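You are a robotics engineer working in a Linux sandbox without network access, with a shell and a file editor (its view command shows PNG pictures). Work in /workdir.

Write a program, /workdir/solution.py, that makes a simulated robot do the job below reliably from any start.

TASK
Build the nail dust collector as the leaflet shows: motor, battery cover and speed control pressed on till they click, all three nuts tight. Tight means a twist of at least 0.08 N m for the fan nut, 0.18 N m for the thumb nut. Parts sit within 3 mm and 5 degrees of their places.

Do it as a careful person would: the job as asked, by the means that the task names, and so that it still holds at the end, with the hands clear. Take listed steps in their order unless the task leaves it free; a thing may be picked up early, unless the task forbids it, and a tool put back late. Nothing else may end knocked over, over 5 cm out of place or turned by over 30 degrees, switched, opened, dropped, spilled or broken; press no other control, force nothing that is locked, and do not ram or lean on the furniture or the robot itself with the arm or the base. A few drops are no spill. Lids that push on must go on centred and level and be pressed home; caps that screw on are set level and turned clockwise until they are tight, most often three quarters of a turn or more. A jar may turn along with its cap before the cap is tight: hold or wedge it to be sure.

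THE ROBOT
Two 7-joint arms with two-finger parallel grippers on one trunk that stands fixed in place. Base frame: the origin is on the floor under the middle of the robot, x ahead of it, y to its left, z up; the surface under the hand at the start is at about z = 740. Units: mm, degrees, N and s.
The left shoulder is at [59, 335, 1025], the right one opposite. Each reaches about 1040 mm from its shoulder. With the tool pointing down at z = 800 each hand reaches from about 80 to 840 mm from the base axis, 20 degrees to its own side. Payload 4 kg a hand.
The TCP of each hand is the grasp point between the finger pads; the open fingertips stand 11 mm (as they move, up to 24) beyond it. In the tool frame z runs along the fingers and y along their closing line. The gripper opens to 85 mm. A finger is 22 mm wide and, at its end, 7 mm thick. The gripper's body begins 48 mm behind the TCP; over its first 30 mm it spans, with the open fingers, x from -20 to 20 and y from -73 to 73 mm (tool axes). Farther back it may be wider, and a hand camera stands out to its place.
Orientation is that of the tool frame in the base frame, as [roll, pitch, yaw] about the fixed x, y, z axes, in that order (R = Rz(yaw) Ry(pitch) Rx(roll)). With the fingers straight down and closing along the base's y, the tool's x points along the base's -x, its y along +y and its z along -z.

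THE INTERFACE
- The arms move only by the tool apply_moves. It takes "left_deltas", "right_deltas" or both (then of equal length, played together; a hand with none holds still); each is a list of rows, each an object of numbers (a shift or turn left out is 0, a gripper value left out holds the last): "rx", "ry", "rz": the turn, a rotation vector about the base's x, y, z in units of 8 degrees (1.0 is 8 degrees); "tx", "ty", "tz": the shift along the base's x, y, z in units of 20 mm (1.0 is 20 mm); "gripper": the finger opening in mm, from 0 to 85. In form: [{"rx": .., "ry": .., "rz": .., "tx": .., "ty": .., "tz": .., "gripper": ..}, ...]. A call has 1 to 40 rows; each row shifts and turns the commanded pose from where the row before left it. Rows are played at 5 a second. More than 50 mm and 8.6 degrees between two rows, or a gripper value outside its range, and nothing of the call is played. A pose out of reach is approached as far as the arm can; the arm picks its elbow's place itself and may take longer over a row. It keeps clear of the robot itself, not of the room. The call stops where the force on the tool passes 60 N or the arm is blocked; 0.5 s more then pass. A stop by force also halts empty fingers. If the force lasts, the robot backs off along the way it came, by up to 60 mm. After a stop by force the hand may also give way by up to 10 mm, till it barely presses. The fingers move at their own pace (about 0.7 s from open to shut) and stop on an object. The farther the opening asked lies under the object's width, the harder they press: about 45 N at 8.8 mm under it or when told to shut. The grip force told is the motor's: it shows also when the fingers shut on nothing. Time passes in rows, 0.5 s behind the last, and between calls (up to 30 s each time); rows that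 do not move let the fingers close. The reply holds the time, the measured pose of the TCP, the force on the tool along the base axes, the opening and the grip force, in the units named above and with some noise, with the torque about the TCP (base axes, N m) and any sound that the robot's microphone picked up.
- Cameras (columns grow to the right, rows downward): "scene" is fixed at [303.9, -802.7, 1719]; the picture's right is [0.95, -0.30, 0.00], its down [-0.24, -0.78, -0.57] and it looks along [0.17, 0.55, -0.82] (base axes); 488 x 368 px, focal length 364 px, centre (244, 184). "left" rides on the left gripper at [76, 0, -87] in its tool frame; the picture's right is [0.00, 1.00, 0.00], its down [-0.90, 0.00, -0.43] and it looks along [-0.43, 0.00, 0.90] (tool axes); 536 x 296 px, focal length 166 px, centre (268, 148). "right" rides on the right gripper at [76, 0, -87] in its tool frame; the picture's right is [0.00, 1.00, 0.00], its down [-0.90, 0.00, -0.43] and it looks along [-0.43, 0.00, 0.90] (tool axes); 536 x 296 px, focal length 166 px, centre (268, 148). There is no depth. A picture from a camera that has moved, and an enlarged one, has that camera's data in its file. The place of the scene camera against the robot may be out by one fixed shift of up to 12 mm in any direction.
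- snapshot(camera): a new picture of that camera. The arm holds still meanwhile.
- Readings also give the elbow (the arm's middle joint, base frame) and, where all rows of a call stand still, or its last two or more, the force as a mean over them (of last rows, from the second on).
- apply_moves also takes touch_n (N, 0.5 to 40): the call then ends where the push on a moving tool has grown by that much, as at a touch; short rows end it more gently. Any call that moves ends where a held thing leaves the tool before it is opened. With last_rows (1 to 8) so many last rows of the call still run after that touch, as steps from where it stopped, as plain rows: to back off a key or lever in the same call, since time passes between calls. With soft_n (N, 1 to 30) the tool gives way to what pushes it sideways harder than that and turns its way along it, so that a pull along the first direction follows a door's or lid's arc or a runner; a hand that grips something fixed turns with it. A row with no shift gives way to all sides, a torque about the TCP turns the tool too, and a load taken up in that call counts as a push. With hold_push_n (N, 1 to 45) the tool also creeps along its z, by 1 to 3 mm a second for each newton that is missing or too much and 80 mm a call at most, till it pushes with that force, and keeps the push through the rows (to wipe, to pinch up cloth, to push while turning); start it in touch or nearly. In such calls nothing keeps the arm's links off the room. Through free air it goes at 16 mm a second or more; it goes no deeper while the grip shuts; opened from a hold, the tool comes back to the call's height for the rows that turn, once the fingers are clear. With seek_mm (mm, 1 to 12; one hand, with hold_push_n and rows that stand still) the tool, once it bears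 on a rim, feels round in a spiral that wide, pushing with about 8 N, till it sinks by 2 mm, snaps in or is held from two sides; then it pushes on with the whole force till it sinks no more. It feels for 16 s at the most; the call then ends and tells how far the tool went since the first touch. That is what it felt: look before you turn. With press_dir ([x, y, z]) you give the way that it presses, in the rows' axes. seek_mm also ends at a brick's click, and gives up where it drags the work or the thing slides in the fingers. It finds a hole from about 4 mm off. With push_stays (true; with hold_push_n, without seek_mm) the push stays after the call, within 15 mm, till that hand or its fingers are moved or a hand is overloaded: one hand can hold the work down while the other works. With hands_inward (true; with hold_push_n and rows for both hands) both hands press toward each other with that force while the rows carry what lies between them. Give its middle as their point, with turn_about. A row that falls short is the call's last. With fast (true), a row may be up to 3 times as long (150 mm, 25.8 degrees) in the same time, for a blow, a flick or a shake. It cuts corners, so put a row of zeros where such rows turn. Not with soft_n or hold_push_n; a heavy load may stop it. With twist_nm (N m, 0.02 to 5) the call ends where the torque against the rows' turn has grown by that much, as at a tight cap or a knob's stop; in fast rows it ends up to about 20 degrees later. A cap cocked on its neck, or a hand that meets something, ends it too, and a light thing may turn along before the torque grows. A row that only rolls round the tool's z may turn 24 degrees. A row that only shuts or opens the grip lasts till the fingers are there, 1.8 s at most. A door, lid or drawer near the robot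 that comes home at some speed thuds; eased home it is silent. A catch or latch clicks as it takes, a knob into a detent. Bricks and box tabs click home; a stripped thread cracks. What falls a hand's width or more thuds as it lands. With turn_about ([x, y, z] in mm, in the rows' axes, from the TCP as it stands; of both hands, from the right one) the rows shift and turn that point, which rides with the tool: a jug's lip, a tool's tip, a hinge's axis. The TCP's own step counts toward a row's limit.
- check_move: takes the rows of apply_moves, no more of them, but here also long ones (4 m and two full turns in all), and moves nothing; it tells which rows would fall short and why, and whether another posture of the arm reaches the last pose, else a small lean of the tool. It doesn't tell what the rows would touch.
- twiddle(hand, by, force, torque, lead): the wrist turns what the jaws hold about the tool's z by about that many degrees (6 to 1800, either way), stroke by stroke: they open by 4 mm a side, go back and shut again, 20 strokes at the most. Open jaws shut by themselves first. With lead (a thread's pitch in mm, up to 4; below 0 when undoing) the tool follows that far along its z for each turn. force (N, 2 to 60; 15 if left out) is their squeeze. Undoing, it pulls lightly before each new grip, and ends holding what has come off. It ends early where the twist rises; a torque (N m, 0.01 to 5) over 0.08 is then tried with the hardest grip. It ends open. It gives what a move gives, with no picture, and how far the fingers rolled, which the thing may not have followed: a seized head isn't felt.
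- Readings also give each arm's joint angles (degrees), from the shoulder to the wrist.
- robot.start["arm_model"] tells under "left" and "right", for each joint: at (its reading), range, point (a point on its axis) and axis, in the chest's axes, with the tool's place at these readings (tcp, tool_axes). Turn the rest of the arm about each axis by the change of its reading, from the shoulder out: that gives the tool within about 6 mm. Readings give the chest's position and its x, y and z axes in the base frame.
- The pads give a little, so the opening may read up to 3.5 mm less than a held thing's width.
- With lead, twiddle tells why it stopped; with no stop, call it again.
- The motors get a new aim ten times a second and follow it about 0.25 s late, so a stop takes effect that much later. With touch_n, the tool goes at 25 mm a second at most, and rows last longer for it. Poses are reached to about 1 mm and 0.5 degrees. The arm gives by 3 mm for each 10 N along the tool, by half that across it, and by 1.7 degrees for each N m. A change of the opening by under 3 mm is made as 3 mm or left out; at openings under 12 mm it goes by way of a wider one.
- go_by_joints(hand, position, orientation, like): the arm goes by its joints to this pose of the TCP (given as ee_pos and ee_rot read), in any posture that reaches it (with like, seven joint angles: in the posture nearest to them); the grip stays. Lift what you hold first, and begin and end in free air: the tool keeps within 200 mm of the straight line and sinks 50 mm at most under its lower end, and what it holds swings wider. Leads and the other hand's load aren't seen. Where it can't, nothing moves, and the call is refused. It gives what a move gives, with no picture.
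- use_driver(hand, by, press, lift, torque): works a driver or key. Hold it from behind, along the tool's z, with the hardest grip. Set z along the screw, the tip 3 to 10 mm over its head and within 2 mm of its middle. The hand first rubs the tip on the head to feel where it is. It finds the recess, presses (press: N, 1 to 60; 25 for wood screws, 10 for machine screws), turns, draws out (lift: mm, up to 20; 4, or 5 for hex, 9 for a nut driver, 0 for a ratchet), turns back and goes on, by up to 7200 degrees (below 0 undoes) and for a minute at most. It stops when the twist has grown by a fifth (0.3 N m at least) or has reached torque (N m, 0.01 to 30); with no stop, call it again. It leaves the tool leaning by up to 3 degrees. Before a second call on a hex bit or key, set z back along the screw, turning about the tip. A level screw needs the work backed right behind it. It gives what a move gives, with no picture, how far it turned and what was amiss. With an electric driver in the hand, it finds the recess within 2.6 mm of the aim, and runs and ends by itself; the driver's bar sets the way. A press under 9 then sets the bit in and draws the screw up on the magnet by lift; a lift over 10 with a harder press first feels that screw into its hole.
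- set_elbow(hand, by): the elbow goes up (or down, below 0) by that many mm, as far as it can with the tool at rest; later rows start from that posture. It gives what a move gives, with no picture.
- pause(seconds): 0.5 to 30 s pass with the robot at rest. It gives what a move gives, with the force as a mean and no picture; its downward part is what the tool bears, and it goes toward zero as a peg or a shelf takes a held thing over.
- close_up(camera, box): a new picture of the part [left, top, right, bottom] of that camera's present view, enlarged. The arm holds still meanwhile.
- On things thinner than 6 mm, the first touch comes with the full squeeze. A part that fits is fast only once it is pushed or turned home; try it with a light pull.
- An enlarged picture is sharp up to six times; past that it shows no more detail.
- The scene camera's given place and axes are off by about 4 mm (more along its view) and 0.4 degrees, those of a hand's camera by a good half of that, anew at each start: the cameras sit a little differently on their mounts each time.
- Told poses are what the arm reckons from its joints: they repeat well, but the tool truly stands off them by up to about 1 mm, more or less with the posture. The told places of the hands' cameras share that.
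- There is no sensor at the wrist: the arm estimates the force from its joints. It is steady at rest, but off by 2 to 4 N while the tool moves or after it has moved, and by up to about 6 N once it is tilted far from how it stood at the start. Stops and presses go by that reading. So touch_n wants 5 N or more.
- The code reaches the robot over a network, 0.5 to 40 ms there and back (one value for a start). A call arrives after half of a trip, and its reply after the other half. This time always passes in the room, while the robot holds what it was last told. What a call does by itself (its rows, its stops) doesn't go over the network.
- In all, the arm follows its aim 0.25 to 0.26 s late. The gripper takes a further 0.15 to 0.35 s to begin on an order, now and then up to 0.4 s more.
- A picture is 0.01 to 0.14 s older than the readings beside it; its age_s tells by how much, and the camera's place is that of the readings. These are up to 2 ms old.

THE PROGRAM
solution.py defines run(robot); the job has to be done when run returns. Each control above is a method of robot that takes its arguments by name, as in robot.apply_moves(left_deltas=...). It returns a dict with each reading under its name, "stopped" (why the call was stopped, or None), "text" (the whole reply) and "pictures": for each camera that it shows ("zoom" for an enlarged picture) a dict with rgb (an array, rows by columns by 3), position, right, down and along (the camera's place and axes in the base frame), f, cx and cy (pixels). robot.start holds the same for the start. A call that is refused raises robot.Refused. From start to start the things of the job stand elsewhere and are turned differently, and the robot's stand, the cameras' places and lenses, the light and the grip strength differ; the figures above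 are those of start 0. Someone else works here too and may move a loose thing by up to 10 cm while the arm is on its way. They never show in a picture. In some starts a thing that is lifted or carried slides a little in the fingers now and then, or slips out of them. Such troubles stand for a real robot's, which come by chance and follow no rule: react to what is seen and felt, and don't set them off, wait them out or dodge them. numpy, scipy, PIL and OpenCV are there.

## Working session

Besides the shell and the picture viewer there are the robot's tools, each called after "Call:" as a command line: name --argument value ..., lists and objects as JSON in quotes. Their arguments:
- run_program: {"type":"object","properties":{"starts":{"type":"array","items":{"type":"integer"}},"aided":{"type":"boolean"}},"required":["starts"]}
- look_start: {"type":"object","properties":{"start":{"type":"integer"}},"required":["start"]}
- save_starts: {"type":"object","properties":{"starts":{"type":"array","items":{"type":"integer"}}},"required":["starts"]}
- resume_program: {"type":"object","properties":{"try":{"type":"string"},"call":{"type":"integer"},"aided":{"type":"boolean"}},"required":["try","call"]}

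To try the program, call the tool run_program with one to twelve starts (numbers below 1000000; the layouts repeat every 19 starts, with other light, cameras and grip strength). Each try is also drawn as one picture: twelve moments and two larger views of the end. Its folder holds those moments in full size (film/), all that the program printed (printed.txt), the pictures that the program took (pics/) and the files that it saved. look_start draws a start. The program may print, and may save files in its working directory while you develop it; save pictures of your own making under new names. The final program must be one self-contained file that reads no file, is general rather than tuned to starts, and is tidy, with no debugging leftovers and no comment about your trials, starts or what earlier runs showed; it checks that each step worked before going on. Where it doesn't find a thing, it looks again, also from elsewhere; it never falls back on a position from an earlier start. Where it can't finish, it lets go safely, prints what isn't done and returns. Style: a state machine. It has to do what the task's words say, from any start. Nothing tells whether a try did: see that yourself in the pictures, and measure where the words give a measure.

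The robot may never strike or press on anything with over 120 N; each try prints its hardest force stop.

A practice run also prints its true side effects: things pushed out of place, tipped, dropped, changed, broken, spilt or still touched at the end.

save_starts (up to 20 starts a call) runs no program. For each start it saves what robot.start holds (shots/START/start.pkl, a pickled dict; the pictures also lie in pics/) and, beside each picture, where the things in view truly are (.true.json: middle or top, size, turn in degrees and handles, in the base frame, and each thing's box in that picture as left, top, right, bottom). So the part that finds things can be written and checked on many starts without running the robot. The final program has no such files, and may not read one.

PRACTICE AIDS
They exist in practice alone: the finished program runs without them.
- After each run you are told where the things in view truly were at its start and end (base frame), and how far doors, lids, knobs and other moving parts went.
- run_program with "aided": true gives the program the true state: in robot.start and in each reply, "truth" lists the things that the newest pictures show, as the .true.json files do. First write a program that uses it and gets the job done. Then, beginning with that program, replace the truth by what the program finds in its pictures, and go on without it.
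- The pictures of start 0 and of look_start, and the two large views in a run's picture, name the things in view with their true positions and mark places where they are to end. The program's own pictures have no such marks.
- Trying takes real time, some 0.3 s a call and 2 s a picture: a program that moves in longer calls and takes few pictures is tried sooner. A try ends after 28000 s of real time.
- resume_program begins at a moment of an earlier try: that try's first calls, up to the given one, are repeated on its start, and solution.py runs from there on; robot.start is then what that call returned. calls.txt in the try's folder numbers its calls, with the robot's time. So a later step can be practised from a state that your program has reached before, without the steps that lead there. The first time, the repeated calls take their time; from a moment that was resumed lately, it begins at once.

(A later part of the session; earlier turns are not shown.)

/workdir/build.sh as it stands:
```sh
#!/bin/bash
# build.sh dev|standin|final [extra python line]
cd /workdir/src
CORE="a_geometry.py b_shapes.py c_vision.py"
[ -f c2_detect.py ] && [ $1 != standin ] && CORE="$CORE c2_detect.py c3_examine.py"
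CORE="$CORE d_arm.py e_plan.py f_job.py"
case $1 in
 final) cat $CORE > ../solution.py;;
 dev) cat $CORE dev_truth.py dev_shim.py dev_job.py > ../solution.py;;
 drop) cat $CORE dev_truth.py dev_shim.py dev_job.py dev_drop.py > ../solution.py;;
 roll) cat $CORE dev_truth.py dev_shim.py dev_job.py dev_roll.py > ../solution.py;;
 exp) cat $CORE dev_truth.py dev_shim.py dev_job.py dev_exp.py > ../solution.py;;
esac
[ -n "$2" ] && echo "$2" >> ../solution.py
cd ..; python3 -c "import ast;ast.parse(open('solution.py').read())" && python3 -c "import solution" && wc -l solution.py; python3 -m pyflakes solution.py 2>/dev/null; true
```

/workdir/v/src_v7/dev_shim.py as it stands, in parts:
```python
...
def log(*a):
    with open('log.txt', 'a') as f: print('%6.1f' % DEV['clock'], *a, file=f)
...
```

Call:
run_program --starts '[74,75,76,77,78,79,80,81,82,83,84,85]' --aided true

```text
start 74: the program ran to its end; ended at 1518 s after 903 calls; force stops 0; side effects: none; picture: runs/051_start74/film.png
truly, at the start (base frame, mm): fan wheel middle [496.0, 357.0, 748.0], turned -149.0 degrees; battery middle [644.0, -234.0, 772.0], turned -131.0 degrees; battery middle [427.0, -140.0, 772.0], turned -118.0 degrees; battery middle [797.0, 134.0, 772.0], turned -105.0 degrees; pleated filter middle [570.0, -397.0, 752.0], turned 11.0 degrees; pleated filter middle [540.0, -255.0, 752.0], turned -90.0 degrees; top grille middle [694.0, 318.0, 748.0], turned 166.0 degrees; wrist pad middle [420.0, -247.0, 755.0], turned -77.0 degrees; fan motor middle [475.0, 71.0, 758.0], turned -69.0 degrees; fan nut middle [378.0, 296.0, 746.0], turned 10.0 degrees; battery cover middle [593.0, -160.0, 756.0], turned 135.0 degrees; speed control middle [439.0, 223.0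, 748.0], turned 100.0 degrees; thumb nut middle [478.0, -31.0, 746.0], turned -98.0 degrees; thumb nut middle [419.0, -17.0, 746.0], turned -152.0 degrees; collector housing middle [615.0, 49.0, 788.0], turned -90.0 degrees; battery rack middle [705.0, -160.0, 751.0], turned -90.0 degrees
truly, at the end (base frame, mm): fan wheel middle [638.0, 84.0, 772.0], turned 165.0 degrees; battery middle [661.0, -39.0, 777.0], turned -146.0 degrees; battery middle [686.0, -40.0, 777.0], turned -117.0 degrees; pleated filter middle [638.0, 50.0, 809.0], turned 90.0 degrees; pleated filter middle [639.0, 119.0, 809.0], turned 90.0 degrees; top grille middle [639.0, 86.0, 831.0], turned 89.0 degrees; wrist pad middle [538.0, 86.0, 807.0], turned -91.0 degrees; fan motor middle [638.0, 85.0, 768.0], turned -106.0 degrees; fan nut middle [638.0, 85.0, 787.0], turned 138.0 degrees; battery cover middle [662.0, -39.0, 799.0], turned 89.0 degrees; speed control middle [591.0, -39.0, 790.0], turned 31.0 degrees; thumb nut middle [638.0, 7.0, 832.0], turned -2.0 degrees; thumb nut middle [639.0, 163.0, 832.0], turned -5.0 degrees
the fan motor is in
the fan wheel is in
the fan motor has come loose
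the fan nut is in
the battery is in
the battery is in
the battery is in
the battery cover is in
the speed control is in
the filter is in
the filter is in
the grille is in
the thumb nut is in
the thumb nut is in
the wrist pad is in
The dust collector is built.

start 75: the program ran to its end; ended at 1473 s after 883 calls; force stops 0; side effects: none; picture: runs/051_start75/film.png
truly, at the start (base frame, mm): fan wheel middle [486.0, 381.0, 748.0], turned 66.0 degrees; battery middle [719.0, -311.0, 772.0], turned -16.0 degrees; battery middle [773.0, -126.0, 772.0], turned -159.0 degrees; battery middle [484.0, -405.0, 772.0], turned -86.0 degrees; pleated filter middle [482.0, -141.0, 752.0], turned -91.0 degrees; pleated filter middle [541.0, -251.0, 752.0], turned -72.0 degrees; top grille middle [691.0, 312.0, 748.0], turned 67.0 degrees; wrist pad middle [566.0, -355.0, 755.0], turned -2.0 degrees; fan motor middle [417.0, 59.0, 758.0], turned 52.0 degrees; fan nut middle [536.0, 205.0, 746.0], turned -158.0 degrees; battery cover middle [422.0, -310.0, 756.0], turned 162.0 degrees; speed control middle [480.0, 6.0, 748.0], turned -135.0 degrees; thumb nut middle [445.0, 276.0, 746.0], turned -108.0 degrees; thumb nut middle [419.0, 206.0, 746.0], turned -81.0 degrees; collector housing middle [615.0, 49.0, 788.0], turned -90.0 degrees
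truly, at the end (base frame, mm): fan wheel middle [637.0, 86.0, 772.0], turned 29.0 degrees; battery middle [686.0, -40.0, 777.0], turned 15.0 degrees; battery middle [638.0, -39.0, 777.0], turned -157.0 degrees; pleated filter middle [638.0, 120.0, 808.0], turned -90.0 degrees; pleated filter middle [638.0, 51.0, 808.0], turned 90.0 degrees; top grille middle [638.0, 85.0, 831.0], turned -90.0 degrees; wrist pad middle [537.0, 85.0, 807.0], turned 90.0 degrees; fan motor middle [637.0, 85.0, 768.0], turned -176.0 degrees; fan nut middle [637.0, 85.0, 787.0], turned 47.0 degrees; battery cover middle [662.0, -39.0, 799.0], turned -90.0 degrees; speed control middle [591.0, -39.0, 790.0], turned -136.0 degrees; thumb nut middle [638.0, 163.0, 832.0], turned -4.0 degrees; thumb nut middle [638.0, 7.0, 832.0], turned 30.0 degrees
the fan motor is in
the fan wheel is in
the fan motor has come loose
the fan nut is in
the battery is in
the battery is in
the battery is in
grasp: the battery cover was not where it had been seen
the battery cover is in
the speed control is in
the filter is in
the filter is in
the grille is in
the thumb nut is in
the thumb nut is in
the wrist pad is in
The dust collector is built.

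start 76: the program ran to its end; ended at 1509 s after 896 calls; force stops 0; side effects: none; picture: runs/051_start76/film.png
truly, at the start (base frame, mm): fan wheel middle [488.0, 206.0, 748.0], turned -98.0 degrees; battery middle [667.0, -492.0, 772.0], turned -144.0 degrees; battery middle [727.0, -326.0, 772.0], turned 129.0 degrees; battery middle [706.0, -244.0, 772.0], turned -23.0 degrees; pleated filter middle [440.0, -329.0, 752.0], turned -86.0 degrees; pleated filter middle [546.0, -444.0, 752.0], turned -82.0 degrees; top grille middle [686.0, 168.0, 748.0], turned -127.0 degrees; wrist pad middle [447.0, -537.0, 755.0], turned -171.0 degrees; fan motor middle [722.0, -36.0, 758.0], turned -83.0 degrees; fan nut middle [401.0, 95.0, 746.0], turned 82.0 degrees; battery cover middle [661.0, -658.0, 756.0], turned 134.0 degrees; speed control middle [369.0, -189.0, 748.0], turned -146.0 degrees; thumb nut middle [510.0, 10.0, 746.0], turned 77.0 degrees; thumb nut middle [432.0, -92.0, 746.0], turned 42.0 degrees; collector housing middle [565.0, -151.0, 788.0], turned -90.0 degrees; battery rack middle [655.0, -360.0, 751.0], turned -90.0 degrees
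truly, at the end (base frame, mm): fan wheel middle [590.0, -116.0, 772.0], turned -133.0 degrees; battery middle [614.0, -239.0, 777.0], turned 128.0 degrees; battery middle [591.0, -239.0, 777.0], turned -23.0 degrees; pleated filter middle [590.0, -150.0, 809.0], turned 90.0 degrees; pleated filter middle [591.0, -80.0, 809.0], turned 90.0 degrees; top grille middle [590.0, -115.0, 831.0], turned 90.0 degrees; wrist pad middle [489.0, -115.0, 807.0], turned -90.0 degrees; fan motor middle [590.0, -115.0, 768.0], turned 87.0 degrees; fan nut middle [590.0, -115.0, 787.0], turned -152.0 degrees; battery cover middle [614.0, -239.0, 799.0], turned 90.0 degrees; speed control middle [543.0, -239.0, 790.0], turned -175.0 degrees; thumb nut middle [590.0, -37.0, 832.0], turned -101.0 degrees; thumb nut middle [590.0, -193.0, 832.0], turned 178.0 degrees
the fan motor is in
the fan wheel is in
the fan motor has come loose
the fan motor has come loose
the fan nut is in
the battery is in
the battery is in
the battery is in
the battery cover is in
the speed control is in
carry: the part slipped out of the fingers
the filter is in
the filter is in
the grille has slid in the fingers
the grille is in
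the thumb nut is in
the thumb nut is in
carry: the part slipped out of the fingers
the wrist pad is in
The dust collector is built.

start 77: the program ran to its end; ended at 1398 s after 859 calls; force stops 0; side effects: none; picture: runs/051_start77/film.png
truly, at the start (base frame, mm): fan wheel middle [425.0, 405.0, 748.0], turned -82.0 degrees; battery middle [719.0, 70.0, 772.0], turned -153.0 degrees; battery middle [711.0, -77.0, 772.0], turned -80.0 degrees; battery middle [792.0, -299.0, 772.0], turned -118.0 degrees; pleated filter middle [503.0, -155.0, 752.0], turned -76.0 degrees; pleated filter middle [438.0, -274.0, 752.0], turned -109.0 degrees; top grille middle [651.0, 314.0, 748.0], turned -175.0 degrees; wrist pad middle [561.0, -433.0, 755.0], turned 177.0 degrees; fan motor middle [550.0, 464.0, 758.0], turned 37.0 degrees; fan nut middle [423.0, 43.0, 746.0], turned 26.0 degrees; battery cover middle [723.0, -283.0, 756.0], turned -31.0 degrees; speed control middle [441.0, 244.0, 748.0], turned 53.0 degrees; thumb nut middle [435.0, 301.0, 746.0], turned 27.0 degrees; thumb nut middle [373.0, -89.0, 746.0], turned -9.0 degrees; collector housing middle [565.0, 49.0, 788.0], turned -90.0 degrees; battery rack middle [655.0, -160.0, 751.0], turned -90.0 degrees
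truly, at the end (base frame, mm): fan wheel middle [590.0, 84.0, 772.0], turned -113.0 degrees; battery middle [613.0, -39.0, 777.0], turned -96.0 degrees; battery middle [590.0, -40.0, 777.0], turned -122.0 degrees; pleated filter middle [589.0, 120.0, 809.0], turned -90.0 degrees; pleated filter middle [589.0, 50.0, 809.0], turned -90.0 degrees; top grille middle [589.0, 84.0, 831.0], turned 90.0 degrees; wrist pad middle [488.0, 84.0, 807.0], turned -90.0 degrees; fan motor middle [589.0, 84.0, 768.0], turned -95.0 degrees; fan nut middle [589.0, 84.0, 787.0], turned 136.0 degrees; battery cover middle [613.0, -39.0, 799.0], turned -90.0 degrees; speed control middle [542.0, -39.0, 790.0], turned -22.0 degrees; thumb nut middle [589.0, 7.0, 832.0], turned 119.0 degrees; thumb nut middle [589.0, 163.0, 832.0], turned 151.0 degrees
the fan motor is in
carry: the part slipped out of the fingers
the fan wheel is in
the fan nut is in
the battery is in
the battery is in
the battery is in
the battery cover is in
the speed control is in
the filter is in
the filter is in
the grille is in
the thumb nut is in
the thumb nut is in
the wrist pad is in
The dust collector is built.

start 78: the program ran to its end; ended at 1315 s after 814 calls; force stops 0; side effects: none; picture: runs/051_start78/film.png
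truly, at the start (base frame, mm): fan wheel middle [317.0, 454.0, 748.0], turned 97.0 degrees; battery middle [619.0, 143.0, 772.0], turned 164.0 degrees; battery middle [490.0, -115.0, 772.0], turned -91.0 degrees; battery middle [614.0, -172.0, 772.0], turned 54.0 degrees; pleated filter middle [368.0, -154.0, 752.0], turned -103.0 degrees; pleated filter middle [325.0, -284.0, 752.0], turned -110.0 degrees; top grille middle [585.0, 348.0, 748.0], turned 89.0 degrees; wrist pad middle [549.0, -375.0, 755.0], turned 118.0 degrees; fan motor middle [454.0, 439.0, 758.0], turned 15.0 degrees; fan nut middle [410.0, 207.0, 746.0], turned -77.0 degrees; battery cover middle [430.0, -384.0, 756.0], turned -89.0 degrees; speed control middle [263.0, -38.0, 748.0], turned 142.0 degrees; thumb nut middle [288.0, 124.0, 746.0], turned -83.0 degrees; thumb nut middle [304.0, 36.0, 746.0], turned -141.0 degrees; collector housing middle [465.0, 49.0, 788.0], turned -90.0 degrees; battery rack middle [555.0, -160.0, 751.0], turned -90.0 degrees
truly, at the end (base frame, mm): fan wheel middle [487.0, 86.0, 772.0], turned 32.0 degrees; battery middle [514.0, -37.0, 777.0], turned -180.0 degrees; pleated filter middle [487.0, 121.0, 809.0], turned -90.0 degrees; pleated filter middle [488.0, 51.0, 809.0], turned -89.0 degrees; top grille middle [489.0, 85.0, 831.0], turned -89.0 degrees; wrist pad middle [387.0, 85.0, 807.0], turned -89.0 degrees; fan motor middle [488.0, 86.0, 768.0], turned -20.0 degrees; fan nut middle [488.0, 86.0, 787.0], turned 122.0 degrees; thumb nut middle [489.0, 8.0, 832.0], turned 59.0 degrees; thumb nut middle [487.0, 164.0, 832.0], turned -6.0 degrees
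the fan motor is in
the fan wheel is in
the fan motor has come loose
the fan motor has come loose
the fan nut is in
the battery is in
the battery is in
the battery is in
the battery cover is in
the speed control is in
the filter is in
the filter is in
the grille is in
the thumb nut is in
the thumb nut is in
the wrist pad is in
The dust collector is built.

start 79: the program ran to its end; ended at 1398 s after 853 calls; force stops 0; side effects: none; picture: runs/051_start79/film.png
truly, at the start (base frame, mm): fan wheel middle [376.0, 383.0, 748.0], turned -32.0 degrees; battery middle [379.0, -35.0, 772.0], turned 166.0 degrees; battery middle [679.0, 99.0, 772.0], turned -27.0 degrees; battery middle [637.0, -139.0, 772.0], turned -168.0 degrees; pleated filter middle [366.0, -208.0, 752.0], turned 84.0 degrees; pleated filter middle [445.0, -334.0, 752.0], turned -97.0 degrees; top grille middle [588.0, 277.0, 748.0], turned -70.0 degrees; wrist pad middle [575.0, -515.0, 755.0], turned 17.0 degrees; fan motor middle [325.0, -54.0, 758.0], turned -31.0 degrees; fan nut middle [323.0, -121.0, 746.0], turned 65.0 degrees; battery cover middle [625.0, -391.0, 756.0], turned -46.0 degrees; speed control middle [367.0, 28.0, 748.0], turned -46.0 degrees; thumb nut middle [273.0, -116.0, 746.0], turned -99.0 degrees; thumb nut middle [399.0, 157.0, 746.0], turned 69.0 degrees; battery rack middle [628.0, -209.0, 751.0], turned -88.0 degrees; collector housing middle [515.0, -1.0, 788.0], turned -90.0 degrees
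truly, at the end (base frame, mm): fan wheel middle [540.0, 36.0, 773.0], turned -72.0 degrees; battery middle [588.0, -87.0, 777.0], turned -179.0 degrees; battery middle [541.0, -88.0, 777.0], turned -11.0 degrees; battery middle [565.0, -87.0, 777.0], turned -137.0 degrees; pleated filter middle [540.0, 1.0, 809.0], turned 91.0 degrees; pleated filter middle [538.0, 71.0, 809.0], turned -89.0 degrees; top grille middle [539.0, 37.0, 831.0], turned -89.0 degrees; wrist pad middle [438.0, 34.0, 807.0], turned 91.0 degrees; fan motor middle [539.0, 36.0, 768.0], turned -150.0 degrees; fan nut middle [539.0, 36.0, 787.0], turned -144.0 degrees; battery cover middle [565.0, -88.0, 799.0], turned -88.0 degrees; speed control middle [494.0, -89.0, 790.0], turned -59.0 degrees; thumb nut middle [540.0, -42.0, 832.0], turned 13.0 degrees; thumb nut middle [538.0, 114.0, 832.0], turned 174.0 degrees
the fan motor is in
the fan wheel is in
the fan nut is in
the battery is in
the battery is in
the battery is in
the battery cover is in
the speed control is in
the filter is in
the filter is in
the grille is in
grasp: the fingers did not close on the part
the thumb nut is in
the thumb nut is in
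the wrist pad is in
The dust collector is built.

start 80: the program ran to its end; ended at 1490 s after 917 calls; force stops 0; side effects: none; picture: runs/051_start80/film.png
truly, at the start (base frame, mm): fan wheel middle [457.0, 165.0, 748.0], turned 153.0 degrees; battery middle [680.0, -474.0, 772.0], turned 121.0 degrees; battery middle [479.0, -270.0, 772.0], turned -107.0 degrees; battery middle [741.0, -112.0, 772.0], turned -154.0 degrees; pleated filter middle [596.0, -451.0, 752.0], turned 172.0 degrees; pleated filter middle [460.0, -484.0, 752.0], turned 179.0 degrees; top grille middle [664.0, 182.0, 748.0], turned 4.0 degrees; wrist pad middle [602.0, -623.0, 755.0], turned 66.0 degrees; fan motor middle [771.0, -52.0, 758.0], turned -109.0 degrees; fan nut middle [468.0, -70.0, 746.0], turned 109.0 degrees; battery cover middle [764.0, -503.0, 756.0], turned 89.0 degrees; speed control middle [424.0, -273.0, 748.0], turned -47.0 degrees; thumb nut middle [631.0, -345.0, 746.0], turned -101.0 degrees; thumb nut middle [418.0, -82.0, 746.0], turned -175.0 degrees; collector housing middle [615.0, -151.0, 788.0], turned -90.0 degrees
truly, at the end (base frame, mm): fan wheel middle [638.0, -116.0, 773.0], turned 124.0 degrees; battery middle [688.0, -239.0, 777.0], turned 152.0 degrees; battery middle [663.0, -240.0, 777.0], turned -121.0 degrees; battery middle [640.0, -239.0, 777.0], turned -152.0 degrees; pleated filter middle [640.0, -81.0, 809.0], turned -90.0 degrees; pleated filter middle [640.0, -150.0, 809.0], turned -90.0 degrees; top grille middle [640.0, -116.0, 831.0], turned 90.0 degrees; wrist pad middle [539.0, -116.0, 807.0], turned -90.0 degrees; fan nut middle [639.0, -116.0, 787.0], turned -92.0 degrees; battery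 cover middle [664.0, -240.0, 799.0], turned 91.0 degrees; speed control middle [593.0, -240.0, 790.0], turned -61.0 degrees; thumb nut middle [639.0, -38.0, 832.0], turned 47.0 degrees; thumb nut middle [640.0, -194.0, 832.0], turned -60.0 degrees
the fan motor is in
the fan wheel is in
the fan motor has come loose
the fan motor has come loose
the fan motor has come loose
the fan motor has come loose
the fan motor has come loose
the fan nut is in
the battery is in
the battery is in
the battery is in
the battery cover is in
the speed control is in
the filter is in
the filter is in
the grille is in
the thumb nut is in
the thumb nut is in
the wrist pad is in
The dust collector is built.

start 81: the program ran to its end; ended at 1540 s after 922 calls; force stops 0; side effects: none; picture: runs/051_start81/film.png
truly, at the start (base frame, mm): fan wheel middle [502.0, 266.0, 748.0], turned -104.0 degrees; battery middle [899.0, -394.0, 772.0], turned 5.0 degrees; battery middle [422.0, -340.0, 772.0], turned -178.0 degrees; battery middle [754.0, -142.0, 772.0], turned 30.0 degrees; pleated filter middle [536.0, -355.0, 752.0], turned -98.0 degrees; pleated filter middle [555.0, -461.0, 752.0], turned -88.0 degrees; top grille middle [688.0, 143.0, 748.0], turned -111.0 degrees; wrist pad middle [563.0, -541.0, 755.0], turned 2.0 degrees; fan motor middle [768.0, -81.0, 758.0], turned 59.0 degrees; fan nut middle [478.0, -122.0, 746.0], turned 3.0 degrees; battery cover middle [608.0, -625.0, 756.0], turned 88.0 degrees; speed control middle [465.0, -188.0, 748.0], turned -24.0 degrees; thumb nut middle [430.0, 40.0, 746.0], turned -64.0 degrees; thumb nut middle [427.0, -401.0, 746.0], turned -140.0 degrees; collector housing middle [615.0, -151.0, 788.0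], turned -90.0 degrees; battery rack middle [705.0, -360.0, 751.0], turned -90.0 degrees
truly, at the end (base frame, mm): fan wheel middle [638.0, -117.0, 772.0], turned 167.0 degrees; battery middle [664.0, -240.0, 777.0], turned -177.0 degrees; pleated filter middle [638.0, -151.0, 809.0], turned -90.0 degrees; pleated filter middle [639.0, -82.0, 809.0], turned 90.0 degrees; top grille middle [639.0, -116.0, 831.0], turned -90.0 degrees; wrist pad middle [538.0, -117.0, 807.0], turned 90.0 degrees; fan nut middle [638.0, -116.0, 787.0], turned 163.0 degrees; battery cover middle [663.0, -240.0, 799.0], turned 90.0 degrees; speed control middle [592.0, -241.0, 790.0], turned -36.0 degrees; thumb nut middle [638.0, -38.0, 832.0], turned 36.0 degrees; thumb nut middle [639.0, -194.0, 832.0], turned 24.0 degrees
the fan motor is in
grasp: the fan wheel was not where it had been seen
the fan wheel is in
the fan motor has come loose
the fan nut is in
the battery is in
the battery is in
the battery is in
the battery cover is in
the speed control is in
the filter is in
the filter is in
the grille is in
the thumb nut is in
the thumb nut is in
the wrist pad is in
The dust collector is built.

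start 82: the program ran to its end; ended at 1412 s after 884 calls; force stops 0; side effects: none; picture: runs/051_start82/film.png
truly, at the start (base frame, mm): fan wheel middle [386.0, 280.0, 748.0], turned -136.0 degrees; battery middle [615.0, -491.0, 772.0], turned 0.0 degrees; battery middle [433.0, -164.0, 772.0], turned 102.0 degrees; battery middle [694.0, -124.0, 772.0], turned -7.0 degrees; pleated filter middle [538.0, -293.0, 752.0], turned -86.0 degrees; pleated filter middle [360.0, -333.0, 752.0], turned 176.0 degrees; top grille middle [604.0, 158.0, 748.0], turned -163.0 degrees; wrist pad middle [428.0, -498.0, 755.0], turned 38.0 degrees; fan motor middle [435.0, 108.0, 758.0], turned -139.0 degrees; fan nut middle [360.0, 27.0, 746.0], turned -4.0 degrees; battery cover middle [739.0, -561.0, 756.0], turned -136.0 degrees; speed control middle [367.0, 149.0, 748.0], turned 50.0 degrees; thumb nut middle [391.0, -102.0, 746.0], turned -158.0 degrees; thumb nut middle [433.0, -352.0, 746.0], turned -40.0 degrees; collector housing middle [565.0, -101.0, 788.0], turned -90.0 degrees; battery rack middle [655.0, -310.0, 751.0], turned -90.0 degrees
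truly, at the end (base frame, mm): fan wheel middle [589.0, -65.0, 772.0], turned 168.0 degrees; battery middle [638.0, -189.0, 777.0], turned 29.0 degrees; battery middle [614.0, -189.0, 777.0], turned 73.0 degrees; pleated filter middle [589.0, -30.0, 809.0], turned -90.0 degrees; pleated filter middle [590.0, -100.0, 809.0], turned -90.0 degrees; top grille middle [590.0, -65.0, 831.0], turned 90.0 degrees; wrist pad middle [488.0, -65.0, 807.0], turned 90.0 degrees; fan motor middle [589.0, -65.0, 768.0], turned -27.0 degrees; fan nut middle [589.0, -65.0, 787.0], turned 109.0 degrees; battery cover middle [614.0, -189.0, 799.0], turned -90.0 degrees; speed control middle [543.0, -189.0, 790.0], turned -9.0 degrees; thumb nut middle [589.0, 13.0, 832.0], turned -18.0 degrees; thumb nut middle [590.0, -143.0, 832.0], turned 125.0 degrees
the fan motor is in
the fan wheel is in
the fan motor has come loose
the fan motor has come loose
the fan motor has come loose
the fan nut is in
grasp: the part slipped out of the fingers
the battery is in
the battery is in
the battery is in
the battery cover is in
the speed control is in
the filter is in
the filter is in
the grille is in
the thumb nut is in
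the thumb nut is in
the wrist pad is in
The dust collector is built.

start 83: the program ran to its end; ended at 1435 s after 884 calls; force stops 0; side effects: none; picture: runs/051_start83/film.png
truly, at the start (base frame, mm): fan wheel middle [458.0, 352.0, 748.0], turned 109.0 degrees; battery middle [703.0, -149.0, 772.0], turned -11.0 degrees; battery middle [756.0, -105.0, 772.0], turned 128.0 degrees; battery middle [579.0, -367.0, 772.0], turned -47.0 degrees; pleated filter middle [490.0, -181.0, 752.0], turned -94.0 degrees; pleated filter middle [465.0, -300.0, 752.0], turned -84.0 degrees; top grille middle [654.0, 312.0, 748.0], turned 0.0 degrees; wrist pad middle [807.0, -373.0, 755.0], turned 27.0 degrees; fan motor middle [450.0, 223.0, 758.0], turned 46.0 degrees; fan nut middle [407.0, 124.0, 746.0], turned -34.0 degrees; battery cover middle [598.0, -294.0, 756.0], turned -178.0 degrees; speed control middle [392.0, -91.0, 748.0], turned -140.0 degrees; thumb nut middle [390.0, 59.0, 746.0], turned -113.0 degrees; thumb nut middle [450.0, -375.0, 746.0], turned 52.0 degrees; collector housing middle [565.0, -1.0, 788.0], turned -90.0 degrees; battery rack middle [655.0, -210.0, 751.0], turned -90.0 degrees
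truly, at the end (base frame, mm): fan wheel middle [586.0, 34.0, 772.0], turned 73.0 degrees; battery middle [637.0, -89.0, 777.0], turned 5.0 degrees; battery middle [589.0, -90.0, 777.0], turned 129.0 degrees; battery middle [612.0, -89.0, 777.0], turned -46.0 degrees; pleated filter middle [587.0, 69.0, 809.0], turned -89.0 degrees; pleated filter middle [588.0, -1.0, 809.0], turned 91.0 degrees; top grille middle [588.0, 34.0, 831.0], turned -89.0 degrees; wrist pad middle [486.0, 33.0, 807.0], turned 91.0 degrees; fan motor middle [587.0, 34.0, 768.0], turned -10.0 degrees; fan nut middle [587.0, 34.0, 787.0], turned 107.0 degrees; battery cover middle [613.0, -89.0, 799.0], turned 91.0 degrees; speed control middle [542.0, -90.0, 790.0], turned -168.0 degrees; thumb nut middle [586.0, 112.0, 832.0], turned 31.0 degrees; thumb nut middle [588.0, -44.0, 832.0], turned -131.0 degrees
the fan motor is in
the fan wheel is in
the fan motor has come loose
the fan motor has come loose
the fan nut is in
the battery is in
the battery is in
the battery is in
the battery cover is in
the speed control is in
the filter is in
the filter is in
the grille is in
the thumb nut is in
grasp: the thumb nut was not where it had been seen
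the thumb nut is in
the wrist pad is in
The dust collector is built.

start 84: the program ran to its end; ended at 1346 s after 804 calls; force stops 0; side effects: none; picture: runs/051_start84/film.png
truly, at the start (base frame, mm): fan wheel middle [408.0, 310.0, 748.0], turned 113.0 degrees; battery middle [683.0, 12.0, 772.0], turned 120.0 degrees; battery middle [681.0, -32.0, 772.0], turned 59.0 degrees; battery middle [352.0, -149.0, 772.0], turned -55.0 degrees; pleated filter middle [457.0, -146.0, 752.0], turned -63.0 degrees; pleated filter middle [462.0, -279.0, 752.0], turned -95.0 degrees; top grille middle [599.0, 314.0, 748.0], turned 99.0 degrees; wrist pad middle [422.0, -418.0, 755.0], turned -93.0 degrees; fan motor middle [334.0, -8.0, 758.0], turned -1.0 degrees; fan nut middle [313.0, 62.0, 746.0], turned 24.0 degrees; battery cover middle [609.0, -292.0, 756.0], turned -61.0 degrees; speed control middle [300.0, -105.0, 748.0], turned 153.0 degrees; thumb nut middle [304.0, 325.0, 746.0], turned -175.0 degrees; thumb nut middle [345.0, 137.0, 746.0], turned -153.0 degrees; collector housing middle [515.0, 49.0, 788.0], turned -90.0 degrees; battery rack middle [605.0, -160.0, 751.0], turned -90.0 degrees
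truly, at the end (base frame, mm): fan wheel middle [537.0, 83.0, 772.0], turned 76.0 degrees; battery middle [563.0, -41.0, 777.0], turned -179.0 degrees; battery middle [539.0, -41.0, 777.0], turned 31.0 degrees; battery middle [587.0, -40.0, 777.0], turned -19.0 degrees; pleated filter middle [538.0, 49.0, 809.0], turned 91.0 degrees; pleated filter middle [537.0, 118.0, 809.0], turned -89.0 degrees; top grille middle [538.0, 83.0, 831.0], turned 91.0 degrees; wrist pad middle [437.0, 82.0, 807.0], turned 91.0 degrees; fan motor middle [538.0, 83.0, 768.0], turned -66.0 degrees; fan nut middle [538.0, 83.0, 787.0], turned -179.0 degrees; battery cover middle [563.0, -41.0, 799.0], turned -89.0 degrees; speed control middle [492.0, -41.0, 790.0], turned 109.0 degrees; thumb nut middle [539.0, 5.0, 832.0], turned -84.0 degrees; thumb nut middle [537.0, 161.0, 832.0], turned -29.0 degrees
the fan motor is in
the fan wheel is in
the fan nut is in
the battery is in
the battery is in
the battery is in
the battery cover is in
the speed control is in
the filter is in
the filter is in
the grille is in
the thumb nut is in
the thumb nut is in
the wrist pad is in
The dust collector is built.

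start 85: the program ran to its end; ended at 1676 s after 1003 calls; force stops 0; side effects: none; picture: runs/051_start85/film.png
truly, at the start (base frame, mm): fan wheel middle [488.0, 194.0, 748.0], turned -109.0 degrees; battery middle [660.0, -295.0, 772.0], turned -110.0 degrees; battery middle [348.0, -132.0, 772.0], turned -178.0 degrees; battery middle [655.0, -338.0, 772.0], turned -37.0 degrees; pleated filter middle [431.0, -356.0, 752.0], turned -91.0 degrees; pleated filter middle [508.0, -483.0, 752.0], turned -97.0 degrees; top grille middle [674.0, 148.0, 748.0], turned 105.0 degrees; wrist pad middle [497.0, -662.0, 755.0], turned 27.0 degrees; fan motor middle [435.0, 20.0, 758.0], turned -92.0 degrees; fan nut middle [319.0, -15.0, 746.0], turned -113.0 degrees; battery cover middle [313.0, -430.0, 756.0], turned 2.0 degrees; speed control middle [317.0, -293.0, 748.0], turned -145.0 degrees; thumb nut middle [307.0, 192.0, 746.0], turned 19.0 degrees; thumb nut middle [377.0, -225.0, 746.0], turned -85.0 degrees; collector housing middle [515.0, -151.0, 788.0], turned -90.0 degrees; battery rack middle [605.0, -360.0, 751.0], turned -90.0 degrees
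truly, at the end (base frame, mm): fan wheel middle [540.0, -117.0, 773.0], turned -159.0 degrees; battery middle [587.0, -240.0, 777.0], turned -154.0 degrees; battery middle [539.0, -240.0, 777.0], turned 152.0 degrees; battery middle [564.0, -241.0, 777.0], turned -36.0 degrees; pleated filter middle [540.0, -151.0, 809.0], turned 90.0 degrees; pleated filter middle [540.0, -82.0, 809.0], turned 90.0 degrees; top grille middle [539.0, -116.0, 831.0], turned 90.0 degrees; wrist pad middle [438.0, -116.0, 807.0], turned -90.0 degrees; fan motor middle [540.0, -117.0, 768.0], turned 7.0 degrees; fan nut middle [540.0, -117.0, 787.0], turned 5.0 degrees; battery cover middle [563.0, -241.0, 799.0], turned 90.0 degrees; thumb nut middle [539.0, -195.0, 832.0], turned 81.0 degrees; thumb nut middle [540.0, -39.0, 833.0], turned -11.0 degrees; battery rack middle [605.0, -360.0, 751.0], turned -90.0 degrees
the fan motor is in
grasp: the fan wheel was not where it had been seen
the fan wheel is in
the fan motor has come loose
the fan nut is in
the battery is in
the battery is in
the battery is in
the battery cover is in
the speed control is in
the filter is in
the filter is in
the grille is in
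the thumb nut is in
the thumb nut is in
carry: the part slipped out of the fingers
carry: a pose was out of reach
the wrist pad has slid in the fingers
the wrist pad is in
The dust collector is built.
```

```bash
cd /workdir && ./build.sh final > /dev/null; awk '/== SCREW/{n++} n>=2' runs/051_start85/log.txt | awk '/== RELEASE/{exit} {print}' | tail -28 | cut -c1-215; for s in 74 75 76 77 78 79 80 81 82 83 84 85; do echo -n "$s: "; grep -A6 "== CHECK" runs/051_start$s/log.txt | grep -E "FIT +(fan nut|thumb nut)" | sed -E 's/.*FIT +(fan|thumb).*z (\[.*\])/\1 \2/' | tr '\n' ' '; echo; done
```

```text
1058.4    #634 r apply 1r d(-2.0 -1.2 -7.0 rz0)  -> [540.5 -38.  852.7] yaw 175.2 ln 0.4 F [ 0.3  0.5 11.2] Mz -0.07 w 26.0/30 q[  0  67 -76  76  64  83 103]  
1059.9    #635 r apply 36r d(0.0 0.0 -0.8 rz-288) {'twist_nm': 0.28} -> [539.7 -37.8 850.3] yaw 150.1 ln 0.3 F [0.4 2.1 2.2] Mz 0.26 w 24.0/24 q[  1  65 -72  76  61  80  80] STOP:stopped in row 4 (right hand): the t
1060.6    #636 r apply 1r d(0.0 0.0 0.0 rz0)  -> [539.7 -37.8 850.3] yaw 150.1 ln 0.3 F [0.  1.7 1.7] Mz 0.26 w 24.0/25 q[  1  65 -72  76  61  80  79]  
1061.9    #637 r apply 2r d(0.0 0.0 0.0 rz0) g33  -> [539.7 -37.8 850.3] yaw 150.1 ln 0.3 F [-0.1  1.4  1.6] Mz 0.23 w 33.2/0 q[  1  65 -72  76  61  80  79]  
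1062.9    #638 r apply 2r d(0.0 0.0 0.0 rz25)  -> [539.5 -38.2 850.1] yaw 175.5 ln 0.4 F [ 1.  -0.6 -0.9] Mz 0.02 w 33.2/0 q[  0  68 -77  76  66  83 103]  
1064.0    #639 r apply 3r d(0.0 0.0 0.0 rz0)  -> [539.7 -38.  850.6] yaw 175.2 ln 0.4 F [ 0.6 -0.8 -0.5] Mz 0.01 w 33.2/0 q[  0  68 -77  76  66  83 103]  
1064.8    #640 r apply 1r d(0.4 -0.1 1.9 rz-0)  -> [539.9 -37.9 851.6] yaw 175.3 ln 0.1 F [-0.1  0.5 -1.8] Mz 0.03 w 33.2/0 q[  0  68 -77  76  65  84 103]  
1066.1    #641 r apply 2r d(0.0 0.0 0.0 rz0) g15  -> [540.  -37.9 851.6] yaw 175.2 ln 0.1 F [-0.1  0.5 -1.4] Mz 0.03 w 26.0/30 q[  0  68 -77  76  65  84 103]  
1066.8    #642 r apply 1r d(-2.0 -1.2 -7.0 rz0)  -> [539.8 -37.9 851.4] yaw 175.2 ln 0.4 F [1.5 1.3 8.2] Mz 0.06 w 26.0/30 q[  0  68 -77  76  66  83 103]  
1074.2    #643 r apply 36r d(0.0 0.0 -0.8 rz-288) {'twist_nm': 0.28} -> [540.  -38.6 850.2] yaw -40.2 ln 0.2 F [0.1 2.8 1.1] Mz -0.21 w 26.0/30 q[ 12  50 -36  77  31  63 -93] STOP:stopped in row 29 (right hand): the
1074.9    #644 r apply 1r d(0.2 0.1 0.6 rz0)  -> [540.  -38.6 850.2] yaw -40.2 ln 0.2 F [-0.2  2.6  1.1] Mz -0.19 w 26.0/30 q[ 12  50 -36  77  31  63 -93]  
1076.3    #645 r apply 2r d(0.0 0.0 0.0 rz0) g33  -> [540.1 -38.4 851. ] yaw -40.2 ln 0.2 F [-0.4  1.6  0.2] Mz -0.28 w 32.8/0 q[ 12  50 -36  77  31  63 -93]  
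1080.3    #646 r apply 9r d(0.0 0.0 0.0 rz216)  -> [540.3 -38.2 851. ] yaw 175.7 ln 0.2 F [0.3 0.7 0. ] Mz -0.04 w 32.8/0 q[  0  69 -78  76  66  85 103]  
1081.5    #647 r apply 3r d(0.0 0.0 0.0 rz0)  -> [540.3 -38.2 851. ] yaw 175.4 ln 0.2 F [0.3 0.6 0.2] Mz -0.03 w 32.8/0 q[  0  69 -78  76  66  85 103]  
1082.2    #648 r apply 1r d(0.1 0.1 0.9 rz-0)  -> [540.3 -38.2 851. ] yaw 175.4 ln 0.2 F [0.3 0.6 0.3] Mz -0.03 w 32.8/0 q[  0  69 -78  76  66  85 103]  
1083.5    #649 r apply 2r d(0.0 0.0 0.0 rz0) g15  -> [540.3 -38.  851. ] yaw 175.4 ln 0.2 F [0.6 1.4 0.2] Mz -0.08 w 25.5/30 q[  0  69 -78  76  66  85 103]  
1084.3    #650 r apply 1r d(-2.0 -1.2 -7.0 rz0)  -> [540.1 -38.  850.7] yaw 175.3 ln 0.4 F [2.7 2.4 8. ] Mz -0.10 w 25.5/30 q[  0  68 -78  76  66  84 102]  
1085.5    #651 r apply 36r d(0.0 0.0 -0.8 rz-288) {'twist_nm': 0.28} -> [540.3 -38.  850.2] yaw 159.1 ln 0.2 F [-0.7  2.3  0. ] Mz 0.11 w 24.0/26 q[  1  67 -76  76  64  83  87] STOP:stopped in row 3 (right hand): th
1087.0    #652 r apply 1r d(0.2 0.1 0.8 rz0)  -> [540.3 -38.  850.2] yaw 159.1 ln 0.2 F [-0.1  2.4 -0.5] Mz 0.08 w 24.0/26 q[  1  67 -76  76  64  83  87]  
1089.1    #653 r apply 2r d(0.0 0.0 0.0 rz0) g33  -> [540.6 -38.1 850.6] yaw 159.1 ln 0.2 F [1.1 1.  0.1] Mz 0.20 w 33.2/0 q[  1  67 -76  76  64  83  87]  
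1089.9    #654 r apply 1r d(0.0 0.0 0.0 rz16)  -> [540.4 -38.  850.7] yaw 175.3 ln 0.1 F [1.2 0.6 1. ] Mz 0.01 w 33.2/0 q[  0  69 -80  76  68  85 102]  
1091.0    #655 r apply 3r d(0.0 0.0 0.0 rz0)  -> [540.5 -38.1 850.8] yaw 175.2 ln 0.1 F [1.3 0.7 1. ] Mz 0.02 w 33.2/0 q[  0  69 -80  76  68  85 102]  
1091.8    #656 r apply 1r d(-0.1 0.0 1.1 rz0)  -> [540.2 -38.  852. ] yaw 175.2 ln 0.1 F [1.4 0.7 1.5] Mz -0.03 w 33.2/0 q[  0  69 -80  76  67  86 102]  
1093.1    #657 r apply 2r d(0.0 0.0 0.0 rz0) g15  -> [540.3 -38.  852.1] yaw 175.2 ln 0.1 F [1.3 0.7 1.7] Mz -0.03 w 25.5/30 q[  0  69 -80  76  67  86 102]  
1093.8    #658 r apply 1r d(-2.0 -1.2 -7.0 rz0)  -> [540.1 -38.  852.1] yaw 175.1 ln 0.7 F [ 3.5  1.1 11.9] Mz -0.05 w 25.5/30 q[  0  69 -80  76  68  85 102]  
1095.3    #659 r apply 36r d(0.0 0.0 -0.8 rz-288) {'twist_nm': 0.28} -> [539.6 -37.7 850. ] yaw 146.6 ln 0.3 F [ 0.   1.8 -0.4] Mz 0.13 w 24.0/25 q[  1  67 -75  76  64  82  75] STOP:stopped in row 5 (right hand): th
1096.1    #660 r apply 1r d(0.0 0.0 0.0 rz0)  -> [539.6 -37.7 850. ] yaw 146.6 ln 0.3 F [ 0.   1.9 -0.3] Mz 0.16 w 24.0/24 q[  1  67 -75  76  64  82  75]  
1097.4    #661 r apply 2r d(0.0 0.0 0.0 rz0) g33  -> [539.6 -37.7 850. ] yaw 146.3 ln 0.3 F [0.  1.7 0.2] Mz 0.03 w 33.2/0 q[  1  67 -75  76  64  82  74]  
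74: fan [781.0, 793.0] thumb [826.0, 838.0] thumb [826.0, 838.0] 
75: fan [781.0, 793.0] thumb [826.0, 838.0] thumb [826.0, 838.0] 
76: fan [781.0, 793.0] thumb [826.0, 838.0] thumb [826.0, 838.0] 
77: fan [781.0, 793.0] thumb [826.0, 838.0] thumb [826.0, 838.0] 
78: fan [781.0, 793.0] thumb [826.0, 838.0] thumb [826.0, 838.0] 
79: fan [782.0, 793.0] thumb [826.0, 838.0] thumb [826.0, 838.0] 
80: fan [782.0, 793.0] thumb [826.0, 838.0] thumb [826.0, 838.0] 
81: fan [781.0, 793.0] thumb [826.0, 838.0] thumb [826.0, 838.0] 
82: fan [781.0, 793.0] thumb [826.0, 838.0] thumb [826.0, 838.0] 
83: fan [781.0, 793.0] thumb [826.0, 838.0] thumb [826.0, 838.0] 
84: fan [781.0, 793.0] thumb [826.0, 838.0] thumb [826.0, 838.0] 
85: fan [782.0, 793.0] thumb [827.0, 839.0] thumb [826.0, 838.0] 
```

```bash
cd /workdir && cat > t_str.py <<'EOF'
import sys, re, glob
def parse(l):
    m = re.search(r'-> \[\s*([-\d.]+)\s+([-\d.]+)\s+([-\d.]+)\s*\] yaw ([-\d.]+) ln ([-\d.]+) F \[\s*([-\d.]+)\s+([-\d.]+)\s+([-\d.]+)\s*\] Mz ([-\d.]+) w ([\d.]+)/(\d+)', l)
    return dict(zip('x y z yaw ln fx fy fz mz w g'.split(), map(float, m.groups()))) if m else None
def nuts(run):
    out, cur = [], None
    L = open('runs/%s/log.txt' % run).read().splitlines()
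    for i, l in enumerate(L):
        if '== SCREW' in l: cur = dict(kind=l.split()[-2], strokes=[]); out.append(cur)
        elif cur is not None and 'twist_nm' in l and parse(l):
            b = next(parse(k) for k in L[i - 1::-1] if parse(k)); e = parse(l)
            o = next((parse(k) for k in L[i + 1:i + 5] if re.search(r' g\d+ ', k) and parse(k)), None)
            stop = 'STOP' in l; went = 288 if not stop else 144 + (b['yaw'] - e['yaw'] - 144 + 180) % 360 - 180
            cur['strokes'].append(dict(went=went, stop=stop, b=b, e=e, o=o, call=re.search(r'#(\d+)', l).group(1)))
        elif cur is not None and 'FIT' in l and 'nut' in l and 'inhand' not in l and ' z [' in l and cur['strokes']: cur['z'] = re.search(r'z \[([\d.]+)', l).group(1)
        elif '== PLAN' in l: cur = None
    return out
if __name__ == '__main__':
    last = int(sys.argv[1]); which = sys.argv[2]
    for pat in sys.argv[3:]:
        for f in sorted(glob.glob('runs/%s/log.txt' % pat)):
            run = f.split('/')[1]
            for n in nuts(run):
                if which != 'all' and n['kind'] != which or not n['strokes']: continue
                S = n['strokes']
                print(run[:3] + '_' + run[9:], n['kind'][0], 'z', n.get('z'), 'g%d' % max(s['b']['g'] for s in S), 'turns %.2f' % (sum(s['went'] for s in S) / 360), '|',
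                      ' '.join('%d%s(%+.2f>%+.2f>%+.2f w%.0f>%.0f)' % (s['went'], '' if s['stop'] else '-', s['b']['mz'], s['e']['mz'], s['o']['mz'] if s['o'] else 9, s['b']['w'], s['e']['w']) for s in S[-last:]))
EOF
python3 t_str.py 4 thumb '051*'; echo; python3 t_str.py 30 thumb 051_start85 | fold -w 220
```

```text
051_74 t z 826.0 g42 turns 6.48 | 288-(-0.12>-0.11>-0.10 w26>24) 279(+0.00>-0.40>-0.05 w26>24) 16(-0.24>-0.27>-0.13 w25>24) 20(-0.11>-0.25>-0.18 w26>24)
051_74 t z 826.0 g41 turns 6.09 | 77(-0.19>-0.10>-0.25 w26>26) 46(-0.02>-0.26>-0.15 w26>24) 3(-0.17>-0.26>-0.01 w24>24) 4(-0.18>-0.33>-0.24 w24>24)
051_75 t z 826.0 g47 turns 6.35 | 164(+0.01>-0.25>+0.05 w26>24) 64(+0.23>-0.12>+0.05 w26>24) 21(+0.07>-0.27>-0.04 w26>24) 19(+0.06>-0.09>+0.08 w26>24)
051_75 t z 826.0 g47 turns 6.11 | 288-(+0.02>+0.18>+0.11 w24>24) 102(+0.03>-0.19>+0.10 w26>24) 17(+0.01>+0.02>+0.01 w26>24) 17(-0.10>-0.09>+0.05 w26>24)
051_76 t z 826.0 g44 turns 6.15 | 288-(+0.02>+0.02>-0.09 w25>24) 181(-0.02>-0.11>+0.05 w26>24) 7(-0.27>-0.29>-0.01 w24>24) 7(-0.19>-0.19>+0.04 w25>24)
051_76 t z 826.0 g44 turns 6.06 | 288-(-0.06>-0.14>-0.14 w25>24) 145(-0.18>-0.04>+0.04 w26>26) 13(+0.08>-0.25>-0.05 w26>26) 5(+0.09>-0.02>-0.02 w25>24)
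051_77 t z 826.0 g53 turns 6.16 | 288-(+0.15>+0.08>+0.05 w25>24) 160(-0.06>+0.01>+0.11 w26>24) 35(+0.02>-0.16>-0.07 w26>24) 4(+0.11>+0.10>+0.02 w25>25)
051_77 t z 826.0 g52 turns 6.08 | 288-(+0.03>+0.08>+0.02 w25>24) 141(+0.02>-0.10>+0.05 w26>24) 14(-0.05>-0.23>-0.01 w25>24) 16(+0.08>-0.08>+0.10 w26>24)
051_78 t z 826.0 g45 turns 6.05 | 288-(+0.22>+0.19>+0.09 w25>24) 133(+0.02>+0.10>+0.00 w26>24) 13(+0.05>-0.10>+0.10 w24>24) 15(+0.06>-0.03>+0.04 w26>24)
051_78 t z 826.0 g45 turns 6.15 | 288-(+0.05>+0.15>+0.02 w26>25) 151(-0.06>+0.22>+0.21 w25>24) 22(+0.00>+0.14>+0.03 w26>24) 23(+0.04>-0.04>+0.20 w26>24)
051_79 t z 826.0 g30 turns 6.49 | 235(+0.06>-0.10>-0.07 w26>24) 194(+0.01>-0.17>+0.02 w24>24) 13(-0.15>-0.22>-0.03 w26>24) 13(-0.03>-0.28>-0.08 w26>24)
051_79 t z 826.0 g30 turns 6.12 | 262(-0.05>-0.10>-0.06 w26>25) 200(-0.05>-0.26>-0.06 w26>26) 7(+0.12>-0.04>-0.03 w24>24) 5(-0.21>-0.16>-0.08 w24>24)
051_80 t z 826.0 g43 turns 6.18 | 288-(+0.04>-0.09>-0.11 w25>24) 188(+0.14>+0.36>+0.18 w26>24) 9(-0.33>-0.10>+0.04 w25>24) 10(-0.27>-0.28>+0.03 w25>24)
051_80 t z 826.0 g45 turns 6.17 | 8(-0.17>-0.06>-0.10 w26>26) 168(+0.01>+0.18>-0.03 w26>26) 11(-0.18>-0.07>+0.02 w25>24) 15(-0.06>-0.28>-0.11 w26>24)
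051_81 t z 826.0 g32 turns 6.17 | 288-(+0.29>+0.32>+0.21 w26>26) 162(+0.18>+0.16>+0.26 w26>26) 20(+0.03>+0.05>+0.18 w26>24) 22(+0.28>+0.12>+0.19 w26>24)
051_81 t z 826.0 g32 turns 6.25 | 4(+0.10>+0.20>+0.17 w26>26) 194(+0.20>-0.05>+0.14 w26>24) 18(+0.24>+0.04>+0.02 w26>24) 18(+0.13>-0.08>+0.15 w26>24)
051_82 t z 826.0 g51 turns 6.11 | 288-(+0.15>+0.15>+0.09 w26>26) 149(+0.10>+0.20>+0.07 w25>25) 13(+0.00>-0.01>+0.14 w26>24) 18(+0.08>+0.02>+0.16 w26>24)
051_82 t z 826.0 g52 turns 6.09 | 288-(+0.04>+0.01>+0.04 w26>26) 149(-0.07>+0.01>+0.16 w25>24) 23(+0.03>-0.36>-0.10 w26>24) 4(-0.05>-0.10>-0.04 w26>26)
051_83 t z 826.0 g35 turns 6.16 | 288-(+0.01>+0.04>+0.12 w26>26) 114(+0.10>+0.16>+0.04 w26>25) 18(+0.06>-0.11>-0.03 w26>24) 24(+0.12>-0.14>-0.11 w26>24)
051_83 t z 826.0 g34 turns 6.17 | 288-(-0.08>-0.12>-0.04 w25>25) 175(-0.21>-0.11>-0.11 w26>24) 18(+0.16>-0.07>-0.09 w25>25) 10(-0.39>-0.21>-0.01 w25>24)
051_84 t z 826.0 g40 turns 6.13 | 288-(-0.02>+0.06>+0.04 w26>26) 158(+0.03>+0.00>+0.05 w26>25) 14(-0.16>-0.12>+0.09 w26>24) 17(-0.01>-0.03>+0.05 w26>24)
051_84 t z 826.0 g40 turns 6.09 | 193(-0.18>+0.02>-0.01 w26>26) 265(-0.04>+0.11>+0.07 w26>25) 2(-0.01>-0.26>-0.12 w26>26) 1(+0.04>+0.11>+0.12 w26>25)
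051_85 t z 827.0 g30 turns 5.59 | 25(-0.07>+0.26>+0.23 w26>24) 215(+0.06>-0.21>-0.28 w26>26) 16(-0.10>+0.11>+0.20 w26>24) 28(-0.05>+0.13>+0.03 w26>24)
051_85 t z 826.0 g30 turns 6.33 | 71(-0.02>+0.11>+0.06 w26>26) 48(-0.08>-0.04>+0.04 w24>24) 12(-0.10>-0.13>+0.06 w24>24) 7(+0.01>-0.05>+0.07 w26>24)

051_85 t z 827.0 g30 turns 5.59 | 288-(+0.16>+0.18>-0.04 w24>24) 288-(+0.02>+0.13>+0.00 w26>24) 288-(-0.15>-0.02>+0.02 w26>24) 288-(+0.02>+0.07>+0.05 w26>24) 288-(-0.13>-0.08>-0.08 w26>24) 288-(-0.10>+0.08>-0.10 w26>24) 
25(-0.07>+0.26>+0.23 w26>24) 215(+0.06>-0.21>-0.28 w26>26) 16(-0.10>+0.11>+0.20 w26>24) 28(-0.05>+0.13>+0.03 w26>24)
051_85 t z 826.0 g30 turns 6.33 | 288-(+0.36>+0.06>-0.03 w24>24) 288-(-0.15>+0.10>+0.13 w26>24) 25(-0.27>+0.05>+0.05 w26>24) 288-(-0.05>+0.13>+0.01 w26>26) 288-(-0.04>+0.05>-0.03 w24>24) 288-(-0.04>+0.07>+0.00 w26>24) 28
8-(+0.00>+0.16>+0.08 w26>24) 66(-0.07>+0.06>+0.09 w26>24) 25(-0.18>+0.16>+0.09 w26>26) 288-(+0.25>+0.05>+0.05 w24>24) 8(-0.01>+0.12>+0.10 w26>25) 71(-0.02>+0.11>+0.06 w26>26) 48(-0.08>-0.04>+0.04 w24>24) 12(-0.10>-0.13>+
0.06 w24>24) 7(+0.01>-0.05>+0.07 w26>24)
```

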